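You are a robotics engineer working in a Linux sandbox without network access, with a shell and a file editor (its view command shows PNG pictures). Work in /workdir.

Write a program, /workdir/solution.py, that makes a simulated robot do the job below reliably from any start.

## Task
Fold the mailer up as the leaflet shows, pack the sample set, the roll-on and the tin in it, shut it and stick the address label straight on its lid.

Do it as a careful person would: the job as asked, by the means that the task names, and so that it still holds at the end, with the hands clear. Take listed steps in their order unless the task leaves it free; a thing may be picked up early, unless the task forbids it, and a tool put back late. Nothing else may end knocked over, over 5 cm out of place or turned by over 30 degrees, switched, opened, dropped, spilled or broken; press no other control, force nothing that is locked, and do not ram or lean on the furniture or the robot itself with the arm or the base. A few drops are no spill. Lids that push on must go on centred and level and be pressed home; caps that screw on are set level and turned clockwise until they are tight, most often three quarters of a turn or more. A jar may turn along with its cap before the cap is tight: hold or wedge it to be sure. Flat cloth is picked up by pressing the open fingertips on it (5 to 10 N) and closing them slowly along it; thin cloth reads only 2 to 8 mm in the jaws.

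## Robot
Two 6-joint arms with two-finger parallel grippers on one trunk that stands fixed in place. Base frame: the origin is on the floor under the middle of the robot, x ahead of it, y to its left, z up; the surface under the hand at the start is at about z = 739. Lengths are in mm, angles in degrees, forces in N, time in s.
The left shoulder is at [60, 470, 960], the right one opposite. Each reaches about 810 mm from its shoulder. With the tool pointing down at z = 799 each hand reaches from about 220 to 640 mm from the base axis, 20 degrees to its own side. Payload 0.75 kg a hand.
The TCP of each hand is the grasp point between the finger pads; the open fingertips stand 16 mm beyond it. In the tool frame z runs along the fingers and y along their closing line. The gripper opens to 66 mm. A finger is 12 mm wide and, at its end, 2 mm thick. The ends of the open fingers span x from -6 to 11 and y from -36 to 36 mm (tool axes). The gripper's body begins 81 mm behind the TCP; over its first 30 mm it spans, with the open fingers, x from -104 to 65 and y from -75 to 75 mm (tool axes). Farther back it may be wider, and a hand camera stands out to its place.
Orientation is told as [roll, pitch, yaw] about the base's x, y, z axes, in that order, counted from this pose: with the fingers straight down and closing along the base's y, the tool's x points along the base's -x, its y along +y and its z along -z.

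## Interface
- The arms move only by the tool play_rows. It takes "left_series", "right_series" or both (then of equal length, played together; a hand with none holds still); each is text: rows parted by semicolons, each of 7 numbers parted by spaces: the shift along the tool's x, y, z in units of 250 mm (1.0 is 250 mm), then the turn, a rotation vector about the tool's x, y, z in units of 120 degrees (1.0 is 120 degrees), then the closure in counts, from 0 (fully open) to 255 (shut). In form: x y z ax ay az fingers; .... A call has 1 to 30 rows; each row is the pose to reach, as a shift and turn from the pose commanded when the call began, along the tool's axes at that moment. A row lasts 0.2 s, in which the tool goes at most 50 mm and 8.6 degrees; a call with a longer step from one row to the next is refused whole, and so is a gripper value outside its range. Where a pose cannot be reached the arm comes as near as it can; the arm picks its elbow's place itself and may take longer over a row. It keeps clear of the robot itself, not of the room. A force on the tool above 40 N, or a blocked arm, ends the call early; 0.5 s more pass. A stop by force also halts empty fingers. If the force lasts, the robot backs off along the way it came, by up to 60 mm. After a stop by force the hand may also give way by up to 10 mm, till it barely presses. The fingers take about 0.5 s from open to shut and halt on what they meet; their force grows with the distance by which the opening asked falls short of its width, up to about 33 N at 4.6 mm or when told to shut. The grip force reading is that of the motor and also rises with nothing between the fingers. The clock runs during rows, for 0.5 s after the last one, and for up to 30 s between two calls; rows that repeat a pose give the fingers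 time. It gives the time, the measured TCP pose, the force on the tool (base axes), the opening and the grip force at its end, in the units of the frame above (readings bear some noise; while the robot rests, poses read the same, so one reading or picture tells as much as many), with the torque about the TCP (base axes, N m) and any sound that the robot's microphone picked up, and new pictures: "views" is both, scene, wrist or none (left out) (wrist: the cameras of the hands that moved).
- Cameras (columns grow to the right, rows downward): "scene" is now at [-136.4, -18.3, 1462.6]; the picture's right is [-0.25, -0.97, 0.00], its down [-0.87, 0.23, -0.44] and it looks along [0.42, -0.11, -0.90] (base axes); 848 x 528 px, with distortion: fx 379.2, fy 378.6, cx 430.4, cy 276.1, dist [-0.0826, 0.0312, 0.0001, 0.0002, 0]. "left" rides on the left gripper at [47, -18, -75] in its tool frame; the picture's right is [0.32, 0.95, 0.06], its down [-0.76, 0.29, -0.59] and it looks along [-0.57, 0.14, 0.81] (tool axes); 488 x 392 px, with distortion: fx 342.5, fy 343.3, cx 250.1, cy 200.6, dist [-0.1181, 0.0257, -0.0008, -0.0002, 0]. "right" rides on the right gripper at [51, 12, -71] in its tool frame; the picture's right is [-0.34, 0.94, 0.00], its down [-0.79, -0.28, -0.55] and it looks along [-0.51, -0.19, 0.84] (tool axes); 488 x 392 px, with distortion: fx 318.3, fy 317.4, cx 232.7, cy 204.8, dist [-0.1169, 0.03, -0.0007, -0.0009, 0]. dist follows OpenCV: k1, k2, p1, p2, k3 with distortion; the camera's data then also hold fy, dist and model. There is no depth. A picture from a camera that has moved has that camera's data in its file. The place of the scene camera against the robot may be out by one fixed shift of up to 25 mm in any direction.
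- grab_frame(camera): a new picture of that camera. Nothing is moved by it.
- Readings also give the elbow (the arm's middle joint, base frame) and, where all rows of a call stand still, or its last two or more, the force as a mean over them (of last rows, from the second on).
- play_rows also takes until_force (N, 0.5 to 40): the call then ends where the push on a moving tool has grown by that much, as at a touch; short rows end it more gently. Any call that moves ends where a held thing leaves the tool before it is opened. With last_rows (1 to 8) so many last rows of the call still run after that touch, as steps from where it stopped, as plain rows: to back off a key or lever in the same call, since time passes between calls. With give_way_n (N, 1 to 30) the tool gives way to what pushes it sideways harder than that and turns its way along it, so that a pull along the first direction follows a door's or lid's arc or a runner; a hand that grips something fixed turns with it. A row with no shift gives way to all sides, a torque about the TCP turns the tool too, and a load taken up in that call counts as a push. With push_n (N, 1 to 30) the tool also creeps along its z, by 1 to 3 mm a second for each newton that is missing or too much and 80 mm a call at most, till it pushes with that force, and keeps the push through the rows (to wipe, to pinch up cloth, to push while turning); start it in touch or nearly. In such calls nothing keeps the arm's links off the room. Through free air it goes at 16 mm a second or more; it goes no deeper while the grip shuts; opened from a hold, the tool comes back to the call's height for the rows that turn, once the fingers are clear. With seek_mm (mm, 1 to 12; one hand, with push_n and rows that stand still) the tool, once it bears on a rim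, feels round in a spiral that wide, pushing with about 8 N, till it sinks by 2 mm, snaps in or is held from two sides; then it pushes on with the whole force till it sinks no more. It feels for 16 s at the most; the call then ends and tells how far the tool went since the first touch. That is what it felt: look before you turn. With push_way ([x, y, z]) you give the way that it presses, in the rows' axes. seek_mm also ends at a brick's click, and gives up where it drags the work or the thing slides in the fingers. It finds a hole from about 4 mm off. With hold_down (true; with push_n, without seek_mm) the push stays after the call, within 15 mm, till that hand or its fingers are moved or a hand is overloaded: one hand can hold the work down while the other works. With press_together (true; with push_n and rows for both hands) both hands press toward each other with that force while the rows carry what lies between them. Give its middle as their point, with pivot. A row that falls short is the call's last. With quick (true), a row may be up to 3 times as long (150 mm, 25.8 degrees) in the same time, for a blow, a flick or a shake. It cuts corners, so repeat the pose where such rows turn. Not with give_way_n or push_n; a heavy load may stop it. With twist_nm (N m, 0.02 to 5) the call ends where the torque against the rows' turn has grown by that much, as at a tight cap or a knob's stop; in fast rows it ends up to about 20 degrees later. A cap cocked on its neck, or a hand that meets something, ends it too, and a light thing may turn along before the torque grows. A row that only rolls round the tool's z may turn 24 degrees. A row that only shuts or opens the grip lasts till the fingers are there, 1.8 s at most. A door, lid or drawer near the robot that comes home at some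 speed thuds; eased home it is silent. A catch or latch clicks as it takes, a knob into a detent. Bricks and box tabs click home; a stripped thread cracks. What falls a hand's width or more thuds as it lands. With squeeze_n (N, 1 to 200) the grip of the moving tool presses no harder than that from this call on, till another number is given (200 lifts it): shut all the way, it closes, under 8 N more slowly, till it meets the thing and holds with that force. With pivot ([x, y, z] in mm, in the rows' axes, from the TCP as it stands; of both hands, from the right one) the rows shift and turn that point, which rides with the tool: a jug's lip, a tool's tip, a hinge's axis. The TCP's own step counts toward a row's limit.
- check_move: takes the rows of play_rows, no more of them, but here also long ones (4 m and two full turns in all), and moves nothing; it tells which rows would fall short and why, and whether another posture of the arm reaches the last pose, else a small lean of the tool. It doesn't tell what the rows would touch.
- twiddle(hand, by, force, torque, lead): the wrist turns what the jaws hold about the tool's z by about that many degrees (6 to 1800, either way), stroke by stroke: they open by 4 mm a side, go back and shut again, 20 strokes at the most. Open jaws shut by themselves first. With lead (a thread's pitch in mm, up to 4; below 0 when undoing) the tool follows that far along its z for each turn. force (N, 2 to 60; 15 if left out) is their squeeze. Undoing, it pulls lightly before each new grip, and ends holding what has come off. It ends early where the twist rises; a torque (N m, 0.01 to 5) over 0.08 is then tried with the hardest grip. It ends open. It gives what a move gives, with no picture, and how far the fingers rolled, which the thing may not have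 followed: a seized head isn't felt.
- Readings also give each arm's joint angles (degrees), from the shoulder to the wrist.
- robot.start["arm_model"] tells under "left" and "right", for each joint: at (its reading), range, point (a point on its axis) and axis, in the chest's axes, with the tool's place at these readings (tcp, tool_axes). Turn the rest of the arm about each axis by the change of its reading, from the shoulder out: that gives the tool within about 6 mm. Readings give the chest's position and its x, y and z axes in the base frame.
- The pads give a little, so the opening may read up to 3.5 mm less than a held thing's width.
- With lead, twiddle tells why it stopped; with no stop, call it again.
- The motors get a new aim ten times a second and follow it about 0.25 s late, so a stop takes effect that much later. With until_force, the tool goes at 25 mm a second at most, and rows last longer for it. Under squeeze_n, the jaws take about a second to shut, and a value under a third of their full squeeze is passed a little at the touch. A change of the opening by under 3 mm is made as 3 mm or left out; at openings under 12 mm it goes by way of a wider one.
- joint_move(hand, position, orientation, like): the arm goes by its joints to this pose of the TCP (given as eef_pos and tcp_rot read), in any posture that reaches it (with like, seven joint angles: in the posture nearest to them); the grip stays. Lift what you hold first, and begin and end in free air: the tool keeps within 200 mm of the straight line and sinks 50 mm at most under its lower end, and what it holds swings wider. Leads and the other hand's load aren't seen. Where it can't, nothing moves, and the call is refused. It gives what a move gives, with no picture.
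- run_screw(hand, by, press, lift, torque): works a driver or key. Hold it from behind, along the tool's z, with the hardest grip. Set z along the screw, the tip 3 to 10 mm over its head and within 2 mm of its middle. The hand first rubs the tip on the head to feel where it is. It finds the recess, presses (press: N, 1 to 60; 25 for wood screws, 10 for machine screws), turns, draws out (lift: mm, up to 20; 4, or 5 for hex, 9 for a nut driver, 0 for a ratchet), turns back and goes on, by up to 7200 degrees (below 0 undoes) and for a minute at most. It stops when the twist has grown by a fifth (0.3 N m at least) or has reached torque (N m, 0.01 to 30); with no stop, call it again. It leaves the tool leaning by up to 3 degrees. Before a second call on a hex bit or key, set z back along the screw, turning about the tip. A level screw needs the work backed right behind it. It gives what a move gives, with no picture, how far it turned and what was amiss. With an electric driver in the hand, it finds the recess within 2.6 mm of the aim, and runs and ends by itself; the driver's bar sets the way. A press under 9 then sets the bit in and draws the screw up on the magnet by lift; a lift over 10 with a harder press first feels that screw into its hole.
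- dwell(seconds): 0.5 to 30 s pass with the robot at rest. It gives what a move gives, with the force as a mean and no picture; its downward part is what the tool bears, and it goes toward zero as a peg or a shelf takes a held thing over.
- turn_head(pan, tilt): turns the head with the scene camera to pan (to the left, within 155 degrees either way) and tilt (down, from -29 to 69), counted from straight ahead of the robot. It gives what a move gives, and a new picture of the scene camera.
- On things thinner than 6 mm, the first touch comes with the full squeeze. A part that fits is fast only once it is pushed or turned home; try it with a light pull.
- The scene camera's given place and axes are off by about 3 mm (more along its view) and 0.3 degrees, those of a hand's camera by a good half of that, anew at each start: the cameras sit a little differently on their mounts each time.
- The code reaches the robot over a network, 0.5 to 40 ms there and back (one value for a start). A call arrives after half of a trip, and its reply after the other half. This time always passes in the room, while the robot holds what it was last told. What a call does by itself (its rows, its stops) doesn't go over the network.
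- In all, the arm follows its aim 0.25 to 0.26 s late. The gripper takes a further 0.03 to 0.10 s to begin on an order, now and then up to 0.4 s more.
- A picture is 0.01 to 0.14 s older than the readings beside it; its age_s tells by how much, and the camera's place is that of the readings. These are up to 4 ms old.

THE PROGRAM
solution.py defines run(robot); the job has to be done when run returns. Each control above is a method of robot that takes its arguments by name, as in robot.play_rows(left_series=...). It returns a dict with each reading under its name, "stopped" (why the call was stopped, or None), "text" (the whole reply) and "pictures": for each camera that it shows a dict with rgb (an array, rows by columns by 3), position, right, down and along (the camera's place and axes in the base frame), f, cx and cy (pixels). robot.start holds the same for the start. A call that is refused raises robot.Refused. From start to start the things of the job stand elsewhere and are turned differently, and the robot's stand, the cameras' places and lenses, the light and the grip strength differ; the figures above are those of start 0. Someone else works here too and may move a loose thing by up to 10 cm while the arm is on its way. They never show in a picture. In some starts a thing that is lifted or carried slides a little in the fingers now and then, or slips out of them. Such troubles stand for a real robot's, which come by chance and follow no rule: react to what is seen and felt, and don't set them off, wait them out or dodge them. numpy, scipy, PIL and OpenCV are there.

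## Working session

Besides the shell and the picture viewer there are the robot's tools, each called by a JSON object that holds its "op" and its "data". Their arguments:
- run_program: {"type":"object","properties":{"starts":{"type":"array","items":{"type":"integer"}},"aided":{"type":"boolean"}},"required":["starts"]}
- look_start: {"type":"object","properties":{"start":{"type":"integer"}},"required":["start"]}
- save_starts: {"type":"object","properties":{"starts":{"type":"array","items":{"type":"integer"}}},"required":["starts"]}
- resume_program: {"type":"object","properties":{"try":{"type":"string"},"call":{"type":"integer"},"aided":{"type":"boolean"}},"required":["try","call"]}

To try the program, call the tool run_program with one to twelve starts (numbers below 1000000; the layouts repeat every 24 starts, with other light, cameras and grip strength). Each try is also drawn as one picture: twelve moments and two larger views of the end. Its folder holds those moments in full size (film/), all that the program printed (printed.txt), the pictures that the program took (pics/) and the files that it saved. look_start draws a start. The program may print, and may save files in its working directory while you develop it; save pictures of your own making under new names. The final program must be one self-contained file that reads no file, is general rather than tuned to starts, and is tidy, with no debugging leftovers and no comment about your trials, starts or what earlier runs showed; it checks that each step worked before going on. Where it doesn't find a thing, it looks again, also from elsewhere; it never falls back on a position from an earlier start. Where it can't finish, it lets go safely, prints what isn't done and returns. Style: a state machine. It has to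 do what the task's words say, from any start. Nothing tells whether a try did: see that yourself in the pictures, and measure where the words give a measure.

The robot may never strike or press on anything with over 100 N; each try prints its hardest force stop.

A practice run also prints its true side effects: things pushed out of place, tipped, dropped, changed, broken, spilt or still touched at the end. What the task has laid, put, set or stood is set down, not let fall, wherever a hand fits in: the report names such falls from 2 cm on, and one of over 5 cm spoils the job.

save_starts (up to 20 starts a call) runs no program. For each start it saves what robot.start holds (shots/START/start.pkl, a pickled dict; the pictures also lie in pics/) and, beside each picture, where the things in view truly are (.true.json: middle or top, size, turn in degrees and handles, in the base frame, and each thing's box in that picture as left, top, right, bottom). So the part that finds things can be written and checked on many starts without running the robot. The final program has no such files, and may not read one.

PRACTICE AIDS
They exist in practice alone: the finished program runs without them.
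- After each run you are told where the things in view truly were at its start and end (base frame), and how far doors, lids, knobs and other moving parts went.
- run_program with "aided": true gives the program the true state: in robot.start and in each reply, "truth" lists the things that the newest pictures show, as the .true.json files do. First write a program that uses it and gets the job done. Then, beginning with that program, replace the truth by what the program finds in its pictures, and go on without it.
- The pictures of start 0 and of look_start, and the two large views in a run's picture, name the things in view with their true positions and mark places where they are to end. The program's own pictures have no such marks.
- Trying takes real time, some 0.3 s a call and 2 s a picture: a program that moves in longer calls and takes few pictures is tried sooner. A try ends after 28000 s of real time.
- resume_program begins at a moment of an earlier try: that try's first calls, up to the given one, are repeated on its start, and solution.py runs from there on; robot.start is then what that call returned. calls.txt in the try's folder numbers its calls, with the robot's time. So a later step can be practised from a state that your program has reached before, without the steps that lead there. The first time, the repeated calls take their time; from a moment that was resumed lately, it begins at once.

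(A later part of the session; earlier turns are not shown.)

```bash
cd /workdir/dev && cat src/10_core.py src/20_mailer.py
```

```text
import math
from dataclasses import dataclass, field, replace

import cv2
import numpy as np
from scipy.ndimage import map_coordinates
from scipy.optimize import least_squares
from scipy.spatial.transform import Rotation

SIDES = {"left": 1, "right": -1}
TOOL_DOWN = np.diag([-1.0, 1.0, -1.0])
OTHER = {"left": "right", "right": "left"}
FULL_OPENING = 66.0
FINGERTIP = 16.0


# ---------------------------------------------------------------- geometry

def vec(*values):
    return np.array(values, float)


def unit(v):
    v = np.asarray(v, float)
    return v / np.linalg.norm(v)


def turn(axis, degrees):
    if isinstance(axis, str):
        axis = np.eye(3)["xyz".index(axis)]
    return Rotation.from_rotvec(unit(axis) * math.radians(degrees)).as_matrix()


def pose(position=(0, 0, 0), axes=None):
    T = np.eye(4)
    T[:3, 3] = position
    if axes is not None:
        T[:3, :3] = axes
    return T


def inverse(T):
    return pose(-T[:3, :3].T @ T[:3, 3], T[:3, :3].T)


def apply(T, points):
    return np.asarray(points, float) @ T[:3, :3].T + T[:3, 3]


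def rotvec(R):
    return Rotation.from_matrix(R).as_rotvec(degrees=True)


def from_rotvec(v):
    return Rotation.from_rotvec(v, degrees=True).as_matrix()


def blend(A, B, t):
    swing = rotvec(A[:3, :3].T @ B[:3, :3])
    return pose(A[:3, 3] * (1 - t) + B[:3, 3] * t, A[:3, :3] @ from_rotvec(swing * t))


def gap(A, B):
    """Distance (mm) and angle (degrees) between two poses."""
    return np.linalg.norm(A[:3, 3] - B[:3, 3]), np.linalg.norm(rotvec(A[:3, :3].T @ B[:3, :3]))


def wrap(degrees, period=360.0):
    return (degrees + period / 2) % period - period / 2


def sin(degrees):
    return math.sin(math.radians(degrees))


def cos(degrees):
    return math.cos(math.radians(degrees))


def heading(direction):
    return math.degrees(math.atan2(direction[1], direction[0]))


def steps(first, last, step):
    return np.linspace(first, last, max(2, math.ceil(abs(last - first) / step) + 1))


def read_pose(reply, side):
    axes = Rotation.from_euler("xyz", reply[side + "_tcp_rot"], degrees=True).as_matrix()
    return pose(reply[side + "_eef_pos"], axes @ TOOL_DOWN)


class Picture:
    """One camera picture with its lens and its place."""

    def __init__(self, data):
        self.rgb = np.ascontiguousarray(data["rgb"], dtype=np.uint8)
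        self.K = np.array([[data["f"], 0, data["cx"]], [0, data.get("fy", data["f"]), data["cy"]], [0, 0, 1.0]])
        self.dist = np.array(data.get("dist", np.zeros(5)), float)
        axes = np.column_stack([data["right"], data["down"], data["along"]])
        self.T = pose(data["position"], Rotation.from_matrix(axes).as_matrix())

    def project(self, points, T=None):
        p = apply(inverse(self.T if T is None else T), points)
        z = np.maximum(p[..., 2], 1.0)
        x, y = p[..., 0] / z, p[..., 1] / z
        k1, k2, p1, p2, _ = self.dist
        r2 = np.minimum(x * x + y * y, 3.0)
        g = 1 + k1 * r2 + k2 * r2 * r2
        xd = x * g + 2 * p1 * x * y + p2 * (r2 + 2 * x * x)
        yd = y * g + p1 * (r2 + 2 * y * y) + 2 * p2 * x * y
        return np.stack([self.K[0, 0] * xd + self.K[0, 2], self.K[1, 1] * yd + self.K[1, 2]], -1)

    def rays(self, pixels):
        pixels = np.asarray(pixels, float)
        stop = (cv2.TERM_CRITERIA_COUNT, 20, 0)
        n = cv2.undistortPointsIter(pixels.reshape(-1, 1, 2), self.K, self.dist, None, None, stop).reshape(-1, 2)
        rays = np.column_stack([n, np.ones(len(n))]) @ self.T[:3, :3].T
        return rays.reshape(pixels.shape[:-1] + (3,))

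    def on_level(self, pixels, z):
        rays = self.rays(pixels)
        return self.T[:3, 3] + rays * ((z - self.T[2, 3]) / rays[..., 2:])

    def flatten(self, plane, xs, ys):
        """The picture laid onto the xy plane of a frame (rows follow x), and where it is valid."""
        gx, gy = np.meshgrid(xs, ys, indexing="ij")
        points = apply(plane, np.stack([gx, gy, np.zeros_like(gx)], -1))
        px = self.project(points).astype(np.float32)
        flat = cv2.remap(self.rgb, px[..., 0], px[..., 1], cv2.INTER_LINEAR)
        return flat, self.holds(px) & ((points - self.T[:3, 3]) @ self.T[:3, 2] > 20)

    def holds(self, px, margin=1):
        h, w = self.rgb.shape[:2]
        return (px[..., 0] >= margin) & (px[..., 0] <= w - 1 - margin) & (px[..., 1] >= margin) & (px[..., 1] <= h - 1 - margin)


class Kinematics:
    """One arm's joints, from the model that the robot gives."""

    def __init__(self, start, side):
        model = start["arm_model"][side]
        chest = pose(start["chest position"], Rotation.from_matrix(np.array(start["chest axes"]).T).as_matrix())
        self.used = [i for i, (lo, hi) in enumerate(model["range"]) if hi > lo]
        self.at = np.array(model["at"])[self.used]
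        self.range = np.array(model["range"])[self.used]
        self.points = apply(chest, np.array(model["point"])[self.used])
        self.axes = np.array([unit(chest[:3, :3] @ model["axis"][i]) for i in self.used])
        self.tool = chest @ pose(model["tcp"], Rotation.from_matrix(np.array(model["tool_axes"]).T).as_matrix())

    def forward(self, q):
        """The tool's pose, and each joint's point and axis."""
        M = np.eye(4)
        points, axes = [], []
        for point, axis, angle in zip(self.points, self.axes, np.radians(q - self.at)):
            points.append(apply(M, point))
            axes.append(M[:3, :3] @ axis)
            R = cv2.Rodrigues(axis * angle)[0]
            M = M @ pose(point - R @ point, R)
        return M @ self.tool, np.array(points), np.array(axes)

    def solve(self, T, q):
        """Joint angles near q for a tool pose, and by how much they miss it."""
        q = np.array(q, float)
        for _ in range(60):
            now, points, axes = self.forward(q)
            miss = np.r_[T[:3, 3] - now[:3, 3], 200 * cv2.Rodrigues(T[:3, :3] @ now[:3, :3].T)[0].ravel()]
            if np.linalg.norm(miss) < 0.05:
                break
            J = np.vstack([np.cross(axes, now[:3, 3] - points).T, 200 * axes.T])
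            step = np.degrees(np.linalg.solve(J.T @ J + 30 * np.eye(len(q)), J.T @ miss))
            q = np.clip(q + step * min(1, 20 / np.abs(step).max()), *self.range.T)
        return q, np.linalg.norm(miss)
# ---------------------------------------------------------------- the mailer's shape
# The mailer's own frame has its origin on the table under the middle of the floor,
# x toward the lid, y to the left and z up. Outlines are those of the flat blank.

CARD = 3.0


@dataclass
class Panel:
    parent: str
    hinge: np.ndarray
    outward: np.ndarray
    outline: np.ndarray

    @property
    def length(self):
        return np.ptp(self.outline @ self.outward[:2])

    @property
    def width(self):
        return np.ptp(self.outline @ self.outward[1::-1])

    def point(self, along, radius):
        """The point of the blank at this place along the crease and this far from it."""
        return np.where(self.outward[:2] == 0, along, (self.hinge + radius * self.outward)[:2])

    def swing(self, degrees):
        R = turn(np.cross(self.outward, (0, 0, 1)), degrees)
        return pose(self.hinge - R @ self.hinge, R)


def make_panels():
    def panel(parent, hinge, outward, outline, mirror=(1, 1)):
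        outline = np.array(outline, float) * mirror
        if cv2.contourArea(outline.astype(np.float32), True) < 0:
            outline = outline[::-1]
        return Panel(parent, vec(*vec(*hinge) * mirror, CARD / 2), vec(*vec(*outward) * mirror, 0), outline)

    def across(half):
        return half + [(x, -y) for x, y in half[::-1]]

    def along(half):
        return half + [(-x, y) for x, y in half[::-1]]

    panels = {
        "floor": panel("", (0, 0), (1, 0), across([(-58.8, 98.3), (58.8, 98.3)])),
        "front wall": panel("floor", (-58.8, 0), (-1, 0), across([(-58.8, 95), (-129.8, 95)])),
        "back wall": panel("floor", (58.8, 0), (1, 0), across([(58.8, 95), (129.8, 95)])),
        "lid": panel("back wall", (129.8, 0), (1, 0), across([(129.8, 87), (244.3, 87)])),
        "tuck flap": panel("lid", (244.3, 0), (1, 0), across([(244.3, 82.4), (290, 82.4), (302.5, 75), (308.8, 61)])),
    }
    ear = [(61.5, 95), (61.5, 150), (112, 150), (127, 123), (127.5, 95)]
    wing = [(242, 87), (216, 149), (181, 149), (166, 139.5), (153, 128.3), (142.7, 116.3), (134.5, 101), (131, 87)]
    for side, s in SIDES.items():
        for name, parent, start, half in (("outer wall", "floor", 98.3, [(60.3, 98.3), (60.3, 169.2)]),
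                                          ("wall top", side + " outer wall", 169.2, [(56.5, 169.2), (56.5, 176)]),
                                          ("inner wall", side + " wall top", 176, [(56, 176), (54, 246)])):
            panels[f"{side} {name}"] = panel(parent, (0, start), (0, 1), along(half), (1, s))
        panels[side + " front ear"] = panel("front wall", (61.5, 95), (0, 1), ear, (-1, s))
        panels[side + " back ear"] = panel("back wall", (61.5, 95), (0, 1), ear, (1, s))
        panels[side + " lid wing"] = panel("lid", (198, 87), (0, 1), wing, (1, s))
    return panels


PANELS = make_panels()


@dataclass
class Mailer:
    """Where the mailer lies and how far each of its creases is folded."""

    place: np.ndarray
    folds: dict = field(default_factory=lambda: dict.fromkeys(PANELS, 0.0))

    def folded(self, changes):
        return Mailer(self.place, {**self.folds, **changes})

    def frame(self, name):
        """Takes points of the flat blank to where this panel now has them."""
        panel = PANELS[name]
        return self.frame(panel.parent) @ panel.swing(self.folds[name]) if panel.parent else self.place
```

```bash
cd /workdir/dev && cat src/30_motion.py
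```

```text
# ---------------------------------------------------------------- moving the arms

class Trouble(Exception):
    """A step did not work."""


@dataclass
class Way:
    """A pose of the TCP, with the opening of the jaws and the force that the tool is to exert there."""

    pose: np.ndarray
    opening: float = 0.0
    push: np.ndarray = field(default_factory=lambda: np.zeros(3))

    def carried(self, T):
        return Way(T @ self.pose, self.opening, T[:3, :3] @ self.push)

    def shifted(self, shift):
        return Way(pose(shift) @ self.pose, self.opening)

    def raised(self, height):
        return self.shifted((0, 0, height))

    def withdrawn(self, distance):
        return self.shifted(-distance * self.pose[:3, 2])

    def opened(self, opening):
        return replace(self, opening=opening)

    def pushing(self, force):
        return replace(self, push=np.array(force, float))

    def toward(self, other, t):
        return Way(blend(self.pose, other.pose, t), self.opening + (other.opening - self.opening) * t,
                   self.push + (other.push - self.push) * t)


def attitude(spin=0.0, lean=0.0, toward=0.0):
    """Tool axes: pointing down, spun about the upright, the wrist then leant toward a compass heading."""
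    return turn((-sin(toward), cos(toward), 0), lean) @ turn("z", spin) @ TOOL_DOWN


def fingertip_at(point, axes, opening=0.0, finger=0):
    """The way that puts the end of one finger's pad (-1, +1), or the middle between them (0), on a point."""
    return Way(pose(point, axes) @ pose((0, -finger * opening / 2, -FINGERTIP)), opening)


class Arm:
    """One arm. Aims are true poses over the table; commands lead them by the sag and friction of the joints."""

    SAG = vec(0, 0.28, 0.1, 0, 0, 0)
    SAG_PER_LEVER = vec(0, 3.15, 2.45, 3.0, 1.6, 0)
    FRICTION = vec(0.32, 0.02, 0.36, 0.3, 0.2, 0.35)
    FRICTION_PER_LEVER = vec(0, 1.8, 0.75, 0, 0, 0)
    GIVE = vec(0.8, 0.2, 0.28, 0.7, 1.0, 5.0)

    def __init__(self, start, side):
        self.side = side
        self.joints = Kinematics(start, side)
        self.footing = np.eye(4)
        self.offsets = np.zeros(6)
        self.camera_fix = np.eye(4)
        self.read(start)
        self.command = self.reading
        self.aim = Way(self.reading, self.opening)

    def read(self, reply):
        self.reading = read_pose(reply, self.side)
        self.q = self.joints.solve(self.reading, np.array(reply[self.side + "_joint angles"])[self.joints.used])[0]
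        self.force = np.array(reply[self.side + "_force"])
        self.opening = reply[self.side + "_opening"]

    @property
    def pose(self):
        return self.footing @ self.joints.forward(self.q + self.offsets)[0]

    @property
    def lag(self):
        return self.pose[:3, 3] - self.aim.pose[:3, 3]

    def angles_for(self, T, near):
        q, miss = self.joints.solve(inverse(self.footing) @ T, near + self.offsets)
        return q - self.offsets, miss

    def lead(self, q, push):
        """How far the command has to lead each joint to stand at q, and how much more to move it."""
        tool, points, axes = self.joints.forward(q)
        speeds = np.cross(axes, tool[:3, 3] - points) / 1000
        wrist = np.cross(axes, points[4] - points)[:, 2] / 1000 * (np.arange(6) < 3)
        lever = (wrist + speeds[:, 2]) / 2
        return (self.SAG + self.SAG_PER_LEVER * lever + self.GIVE * (speeds @ push),
                self.FRICTION + self.FRICTION_PER_LEVER * np.abs(lever))

    def commands(self, ways):
        q = self.q
        lead, friction = self.lead(q, self.aim.push)
        sense = np.clip((self.joints.solve(self.command, q)[0] - lead - q) / friction, -1, 1)
        before = self.angles_for(self.aim.pose, q)[0] + lead
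        commands = []
        for way in ways:
            q, miss = self.angles_for(way.pose, q)
            if miss > 2:
                raise Trouble(f"the {self.side} arm does not reach {way.pose[:3, 3].round()}")
            lead, friction = self.lead(q, way.push)
            sense = np.clip(sense + (q + lead - before) / 0.12, -1, 1)
            before = q + lead
            low, high = self.joints.range.T
            commands.append(self.joints.forward(np.clip(before + friction * sense, low + 1, high - 1))[0])
        return commands

    def posture_for(self, ways):
        """The joint angles at the first of these ways from which all of them are followed with the most room."""
        best = (-np.inf, None)
        for wrist in ((0, 50, 0), (0, 50, 120), (0, 50, -120), (0, -40, 0), (0, -40, 120), (0, -40, -120)):
            q = first = self.angles_for(ways[0].pose, vec(45, 35, 85, *wrist))[0]
            room = 20.0
            for way in in_rows({self.side: ways}, {self.side: ways[0]}, 400, 20)[self.side]:
                previous, (q, miss) = q, self.angles_for(way.pose, q)
                low, high = self.joints.range.T
                room = min(room, (q - low).min() - miss, (high - q).min() - miss, 80 - np.abs(q - previous).max())
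            if room > 1:
                best = max(best, (room - np.abs(first - self.q).max() / 40, first), key=lambda entry: entry[0])
        if best[1] is None:
            raise Trouble(f"the {self.side} arm has no posture for {ways[-1].pose[:3, 3].round()}")
        return best[1]


def in_rows(paths, starts, speed, swing=6.5):
    """Cuts the paths of one or both hands, way by way in step, into rows of 0.2 s."""
    rows = {side: [] for side in paths}
    last = dict(starts)
    for i in range(max(map(len, paths.values()))):
        goal = {side: path[min(i, len(path) - 1)] for side, path in paths.items()}
        count = 1
        for side in paths:
            distance, angle = gap(last[side].pose, goal[side].pose)
            count = max(count, math.ceil(distance / (0.2 * speed) - 0.01), math.ceil(angle / swing - 0.01))
        for side in paths:
            rows[side] += [last[side].toward(goal[side], (k + 1) / count) for k in range(count)]
        last = goal
    return rows


class Rig:
    """Both arms, and the calls that move them."""

    def __init__(self, robot):
        self.robot = robot
        self.arms = {side: Arm(robot.start, side) for side in SIDES}
        self.reply = robot.start

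    def call(self, control, **arguments):
        try:
            self.reply = getattr(self.robot, control)(**arguments)
        except self.robot.Refused as refusal:
            raise Trouble(f"{control} was refused: {refusal}") from None
        for side, arm in self.arms.items():
            if side + "_eef_pos" in self.reply:
                arm.read(self.reply)
        return self.reply

    def wait(self, seconds):
        self.call("dwell", seconds=seconds)

    def move(self, side, *ways, speed=160, **options):
        self.move_both({side: ways}, speed, **options)

    def move_both(self, paths, speed=160, **options):
        aims = in_rows(paths, {side: self.arms[side].aim for side in paths}, speed)
        commands = {side: [Way(T, way.opening) for T, way in zip(self.arms[side].commands(ways), ways)]
                    for side, ways in aims.items()}
        starts = {side: Way(self.arms[side].command, self.arms[side].aim.opening) for side in paths}
        rows = in_rows(commands, starts, 240, 8.4)
        for first in range(0, len(rows[next(iter(rows))]), 30):
            self.play({side: ways[first:first + 30] for side, ways in rows.items()}, options)
        for side, ways in aims.items():
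            self.arms[side].aim = ways[-1]

    def play(self, rows, options):
        series = {}
        for side, ways in rows.items():
            lines = []
            for way in ways:
                step = inverse(self.arms[side].command) @ way.pose
                numbers = np.r_[step[:3, 3] / 250, rotvec(step[:3, :3]) / 120]
                closure = round(255 * (1 - np.clip(way.opening / FULL_OPENING, 0, 1)))
                lines.append(" ".join(f"{number:.6f}" for number in numbers) + f" {closure}")
            series[side + "_series"] = ";".join(lines)
        reply = self.call("play_rows", **series, **options)
        stopped = reply["stopped"] or next((key for key in reply if "out of reach" in key), None)
        for side, ways in rows.items():
            arm = self.arms[side]
            arm.command = arm.reading if stopped else ways[-1].pose
            arm.aim = Way(arm.pose, ways[-1].opening)
        if stopped:
            raise Trouble(f"the move was stopped: {stopped}")

    def swing(self, side, ways):
        """Goes through free air to the first of these ways, in a posture that suits all of them."""
        arm = self.arms[side]
        q = arm.posture_for(ways)
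        q = q + arm.lead(q, np.zeros(3))[0]
        command = arm.joints.forward(q)[0]
        like = np.zeros(7)
        like[arm.joints.used] = q
        orientation = Rotation.from_matrix(command[:3, :3] @ TOOL_DOWN).as_euler("xyz", degrees=True)
        reply = self.call("joint_move", hand=side, position=command[:3, 3].tolist(), orientation=orientation.tolist(),
                          like=like.tolist())
        if reply["stopped"]:
            arm.command, arm.aim = arm.reading, Way(arm.pose, arm.aim.opening)
            raise Trouble(f"the move was stopped: {reply['stopped']}")
        arm.command, arm.aim = command, Way(ways[0].pose, arm.aim.opening)
```

```bash
cd /workdir/dev && cat src/60_hands.py
```

```text
# ---------------------------------------------------------------- handwork on the mailer

CREASE_STIFFNESS = 0.024


def spring_force(name, fold, rest, radius):
    """About how hard a panel pushes back, at this distance from its crease."""
    return CREASE_STIFFNESS * PANELS[name].width * np.clip(fold - rest, 0, 8 + 0.4 * fold) / radius


def on_face(mailer, name, point, axes, gap=0.0):
    """The shut fingertips against the outer face of a panel, at a point of the blank. The axes are in the mailer's frame."""
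    frame, axes = mailer.frame(name), mailer.place[:3, :3] @ axes
    bulge = np.abs(frame[:3, 2] @ axes) @ (6, 2, 0)
    return fingertip_at(apply(frame, (*point, -bulge - gap)), axes)


def astride(way, frame, gap):
    """Keeps the leading fingertip of this way where it is, and opens the jaws till the other is behind a panel."""
    axes, tip = way.pose[:3, :3], apply(way.pose, (0, 0, FINGERTIP))
    slope = axes[:, 1] @ frame[:3, 2]
    opening = np.clip((apply(inverse(frame), tip)[2] + gap) / abs(slope), 0, FULL_OPENING)
    return fingertip_at(tip, axes, opening, np.sign(slope)).pushing(way.push)


def pinching(mailer, name, point, spin, opening=0.0, skew=0.0):
    """The fingers on both faces of a panel, pointing at its crease, with their ends on a point of the blank."""
    axes = turn("z", skew) @ attitude(spin, 90, heading(PANELS[name].outward))
    return fingertip_at((*point, CARD / 2), axes, opening).carried(mailer.frame(name))


class Handwork:
    """The motions that fold the mailer. Ways are drawn up in the mailer's frame."""

    def __init__(self, rig, eyes):
        self.rig = rig
        self.arms = rig.arms
        self.eyes = eyes

    @property
    def mailer(self):
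        return self.eyes.mailer

    def tip(self, point, axes, opening=0.0, finger=0):
        return fingertip_at(point, axes, opening, finger).carried(self.mailer.place)

    def station(self, side, way):
        """The same attitude at the hand's waiting place, where it has room to turn."""
        return Way(pose((360, self.mailer.place[1, 3] + SIDES[side] * 260, 230), way.pose[:3, :3]), way.opening)

    def prepare(self, side, *ways):
        self.rig.swing(side, [self.station(side, ways[0]), *ways])

    def leave(self, side, *ways):
        last = ways[-1] if ways else self.arms[side].aim
        self.rig.move(side, *ways, self.station(side, last))

    def hold_down(self, side, point, axes, force=18, opening=0.0):
        way = self.tip((*point, CARD), axes, opening)
        self.prepare(side, way.raised(100), way)
        self.touch_down({side: way}, force)

    def touch_down(self, ways, force):
        """Sets the fingertips down and presses from where they have come to rest."""
        self.rig.move_both({side: [way.raised(110), way.raised(12), way.raised(4), way.raised(1.5), way.raised(1.5).pushing((0, 0, -5))]
                            for side, way in ways.items()})
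        self.rig.move_both({side: [Way(self.arms[side].pose, way.opening).pushing((0, 0, -force))] for side, way in ways.items()})

    def let_up(self, side):
        way = self.arms[side].aim
        self.leave(side, way.raised(5), way.raised(110))

    def flap_finger(self, name, along, spin, rake=0.0):
        """Gives the ways of the outer open finger at a flap's free edge: by fold, distance beyond the edge and lean."""
        panel = PANELS[name]
        finger = int(np.sign(attitude(spin)[:, 1] @ panel.outward))

        def way(fold, beyond, lean, opening=FULL_OPENING):
            point = apply(panel.swing(fold), (*panel.point(along, panel.length + beyond), 0))
            return self.tip(point, attitude(spin, lean, heading(panel.outward)) @ turn("y", -rake), opening, finger)

        return way

    def crank(self, fingers, far=44, force=10, lean=12):
        """Lifts flat flaps off the table by friction on their free edges, and lets them spring back."""
        def inward(finger, fold):
            return unit(finger(fold, 0, lean).pose[:3, 3] - finger(fold, 1, lean).pose[:3, 3])

        def each(path, speed):
            self.rig.move_both({side: path(finger, self.arms[side]) for side, finger in fingers.items()}, speed)

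        def down(finger, arm):
            way = finger(0, 7, lean)
            return [way.raised(110), way.raised(10), way.raised(3), way.raised(1).pushing((0, 0, -4))]

        def up_to_edge(finger, arm):
            table = 1 + arm.lag[2]
            against = finger(0, -4, lean).raised(table)
            return [finger(0, 7, lean).raised(table), against, against, against.pushing(3 * inward(finger, 0))]

        def arc(finger, arm):
            shift = arm.pose[:3, 3] - finger(0, 0, lean).pose[:3, 3]
            return [finger(fold, 0, lean).shifted(shift).pushing(force * inward(finger, fold)) for fold in (0, 0, *steps(0, far, 9))]

        each(down, 160)
        each(up_to_edge, 15)
        each(arc, 100)
        self.eyes.observe()
        each(lambda finger, arm: [finger(far, 12, lean), finger(25, 14, lean)], 100)

    def slide_blank(self, goal):
        """Slides the blank over the table with a fingertip of each hand."""
        start = self.mailer.place
        holds = {side: self.tip((20, s * 135, CARD), attitude(0, 0, s * 100)) for side, s in SIDES.items()}
        for side, way in holds.items():
            self.prepare(side, way)
        self.touch_down(holds, 6)
        stages = [blend(start, goal, t) @ inverse(start) for t in np.linspace(0, 1, 7)]
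        paths = {}
        for side, arm in self.arms.items():
            ways = [arm.aim.carried(T) for T in stages]
            paths[side] = [b.pushing(b.push + 2.5 * unit(b.pose[:3, 3] - a.pose[:3, 3])) for a, b in zip(ways, ways[1:])]
        self.rig.move_both(paths, speed=50)
        self.rig.move_both({side: [way.carried(stages[-1]).raised(height) for height in (5, 100)] for side, way in holds.items()})
        self.rig.move_both({side: [self.station(side, arm.aim)] for side, arm in self.arms.items()})

    def lift_back_wall(self):
        self.hold_down("right", (0, -20), attitude(-90), 20)
        self.eyes.observe()
        finger = self.flap_finger("left back ear", 102, 0, 8)
        under = [finger(*values) for values in ((8, 14, 40), (5, 6, 40), (5, -7, 40), (17, -14, 40), (32, -22, 40), (48, -28, 40))]
        lift = [self.ear_grip(back, 51 - back / 3, -18, 0) for back in steps(0, 72, 6)]
        lower = [self.ear_grip(back, 30, -18) for back in steps(66, 36, 10)]
        self.prepare("left", under[0], *lift)
        self.rig.move("left", under[0].raised(90), under[0])
        self.rig.move("left", *under, lift[0].opened(8), lift[0], speed=50)
        self.rig.move("left", *lift, speed=80)
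        self.rig.wait(7)
        self.rig.move("left", *lower, lower[-1].opened(20), speed=80)
        self.leave("left", self.arms["left"].aim.withdrawn(50))
        self.let_up("right")

    def fold_front_wall(self, far=152):
        name = "front wall"
        self.hold_down("left", (-5, 162), attitude(90, 18, 90), 20, FULL_OPENING)
        rest = self.eyes.observe().folds[name]
        finger = self.flap_finger(name, 25, 90, 20)

        def over(fold):
            beyond, lean = (np.interp(fold, (rest - 6, rest + 25, rest + 60, 160), values) for values in ((-1, -6, -12, -12), (13, 15, 20, 35)))
            force = spring_force(name, fold, 0, 71 + beyond) * self.mailer.folded({name: max(fold, 60)}).frame(name)[:3, 2]
            return finger(fold, beyond, lean, np.interp(fold, (60, 110), (66, 30))).pushing(force)

        ways = [finger(rest - 8, 8, 13), *map(over, steps(rest - 8, far, 6))]
        self.prepare("right", *ways)
        self.rig.move("right", ways[0].raised(110), ways[0])
        self.rig.move("right", *ways, speed=80)
        self.rig.wait(7)
        self.eyes.observe()
        back = [finger(fold, -12, 25, 30) for fold in steps(far, 75, 10)]
        self.leave("right", *back, back[-1].raised(60))
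        self.let_up("left")

    def roll_ways(self, name, point, far, axes):
        """One finger folds a flap over while the other comes to back the panel that it hangs on."""
        panel, rest = PANELS[name], self.mailer.folds[name]

        def way(fold, gap=0.0):
            mailer = self.mailer.folded({name: fold})
            force = spring_force(name, fold, rest, point(fold)[1]) * mailer.frame(name)[:3, 2] * (gap == 0)
            backing = mailer.frame(panel.parent)
            force -= min(0, force @ backing[:3, 2]) * backing[:3, 2]
            leading = on_face(mailer, name, panel.point(*point(fold)), axes(fold), gap).pushing(force)
            return astride(leading, backing, np.interp(fold, (30, 80, 110, 135), (0, 9, 9, 0)) + gap)

        return way, [way(fold) for fold in steps(rest, far, 7)]

    def fold_ear(self, side, end, far=144):
        s, e = SIDES[side], {"front": -1, "back": 1}[end]
        name = f"{side} {end} ear"
        rest = self.mailer.folds[name]
        spins, leans, towards = {"front": ((-75, -75), (50, 57), (114, 93)), "back": ((-66, -84), (54, 63), (62, 84))}[end]

        def axes(fold):
            spin, lean, toward = (np.interp(fold, (0, 90), values) for values in (spins, leans, towards))
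            return attitude(s * spin, lean, s * toward)

        def point(fold):
            return e * np.interp(fold, (0, 70), (104 if e > 0 else 87, 104)), np.interp(fold, (70, 120), (40, 32))

        way, over = self.roll_ways(name, point, far, axes)
        start = way(rest, 10)
        self.prepare(side, start.withdrawn(60), *over)
        self.rig.move(side, start.withdrawn(60), start)
        self.rig.move(side, *over, speed=80)
        self.rig.wait(7)
        self.leave(side, way(120, 4), way(100, 4), way(90, 10), way(90, 10).withdrawn(70))

    def let_go(self, side):
        way = self.arms[side].aim.raised(0)
        self.leave(side, way, way.opened(40), way.opened(40).raised(60))

    def ear_grip(self, back, ear, skew, rest=None):
        """The left hand's hold on the back ear, by which it turns the back wall."""
        mailer = self.mailer.folded({"back wall": back, "left back ear": ear})
        force = 0 if rest is None else spring_force("back wall", back, rest, 90)
        return pinching(mailer, "left back ear", (106, 122), 0, 0, skew).pushing(force * mailer.frame("back wall")[:3, 2])

    def hold_back_wall(self, upright=87):
        """Raises the back wall with a finger behind it, and shuts the jaws on it."""
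        self.hold_down("right", (-22, -55), attitude(-90), 20)
        rest = self.eyes.observe().folds["back wall"]

        def behind(fold, depth=12.0, gap=0.0):
            frame = self.mailer.folded({"back wall": fold}).frame("back wall")
            axes = turn("x", np.interp(fold, (28, 70), (25, 0))) @ turn("z", np.interp(fold, (28, 90), (-11, -23))) @ attitude(0, 90, 90)
            way = fingertip_at((116, 95 - depth, -gap), axes, np.interp(fold, (45, 85), (50, 14)), 1).carried(frame)
            return way.pushing(spring_force("back wall", fold, rest, 57) * frame[:3, 2])

        start = behind(rest, 12, 6)
        lift = [behind(fold, np.interp(fold, (rest, upright), (12, 18))) for fold in steps(rest, upright, 6)]
        shut = Way(lift[-1].pose @ pose((0, (lift[-1].opening - CARD) / 2, 0)), 0, lift[-1].push)
        self.prepare("left", start, *lift)
        self.rig.move("left", start.withdrawn(90), start)
        self.rig.move("left", *lift, shut, shut, speed=80)
        self.rig.move("left", Way(self.arms["left"].pose).pushing((0, 0, -6)))
        self.let_up("right")

    def start_front_wall(self):
        self.hold_down("left", (50, 40), attitude(0), 26)
        self.eyes.observe()
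        finger = self.flap_finger("front wall", 27, -82, -6)
        self.prepare("right", finger(0, 7, 12))
        self.crank({"right": finger}, 55)
        self.leave("right", self.arms["right"].aim.raised(80))
        self.let_up("left")

    def raise_side(self, side):
        path = [self.side_finger(side, -1, *key, FULL_OPENING) for key in
                ((255, 3, 42), (239, 3, 42), (228, 20, 42), (203, 46, 42), (173, 68, 42), (140, 77, 38), (108, 72, 34))]
        self.prepare(side, *path)
        self.rig.move(side, path[0].raised(100), path[0].raised(8))
        self.rig.move(side, *path, speed=70)
        self.rig.wait(5)
        self.rig.move(side, *path[:3:-1], path[4].withdrawn(15), path[4].withdrawn(30).raised(60))

    def roll_side(self, side):
        path = [self.side_finger(side, 1, *key) for key in
                ((195, 55, 38, 20), (160, 58, 44, 28), (132, 74, 48, 38), (100, 90, 48, 50), (66, 96, 48, 58),
                 (55, 75, 28, 55), (60, 48, 12, 44), (74, 36, 0, 28), (95, 34, 0, 0))]
        self.rig.move(side, path[0].raised(90), path[0])
        self.rig.move(side, *path, speed=60)
        self.rig.wait(1)
        self.eyes.observe()
        self.leave(side, *[self.side_finger(side, 1, *key) for key in ((80, 34, 0, 30), (80, 90, 0, 30), (80, 130, 15, 30))])

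    def side_finger(self, side, finger, v, z, lean, opening):
        """A fingertip (the inner one +1, the outer one -1) at a side wall, the jaws closing across the wall."""
        s = SIDES[side]
        rake = np.interp(v, (90, 200), (-12, 6))
        return self.tip((-35, s * v, z), attitude(180, lean, s * 90) @ turn("y", rake), opening, s * finger)

    def start_side_walls(self):
        fingers = {side: self.flap_finger(side + " inner wall", 0, 0) for side in SIDES}
        for side, finger in fingers.items():
            self.prepare(side, finger(0, 7, 12))
        self.crank(fingers, 64, 8)
        self.rig.move_both({side: [arm.aim.raised(80), self.station(side, arm.aim)] for side, arm in self.arms.items()})

    def start_back_ear(self):
        self.hold_down("right", (48, -20), attitude(-90), 26)
        self.eyes.observe()
        finger = self.flap_finger("left back ear", 76, 0)
        self.prepare("left", finger(0, 7, 12))
        self.crank({"left": finger}, 50)
        self.leave("left", self.arms["left"].aim.raised(80))
        self.let_up("right")
```

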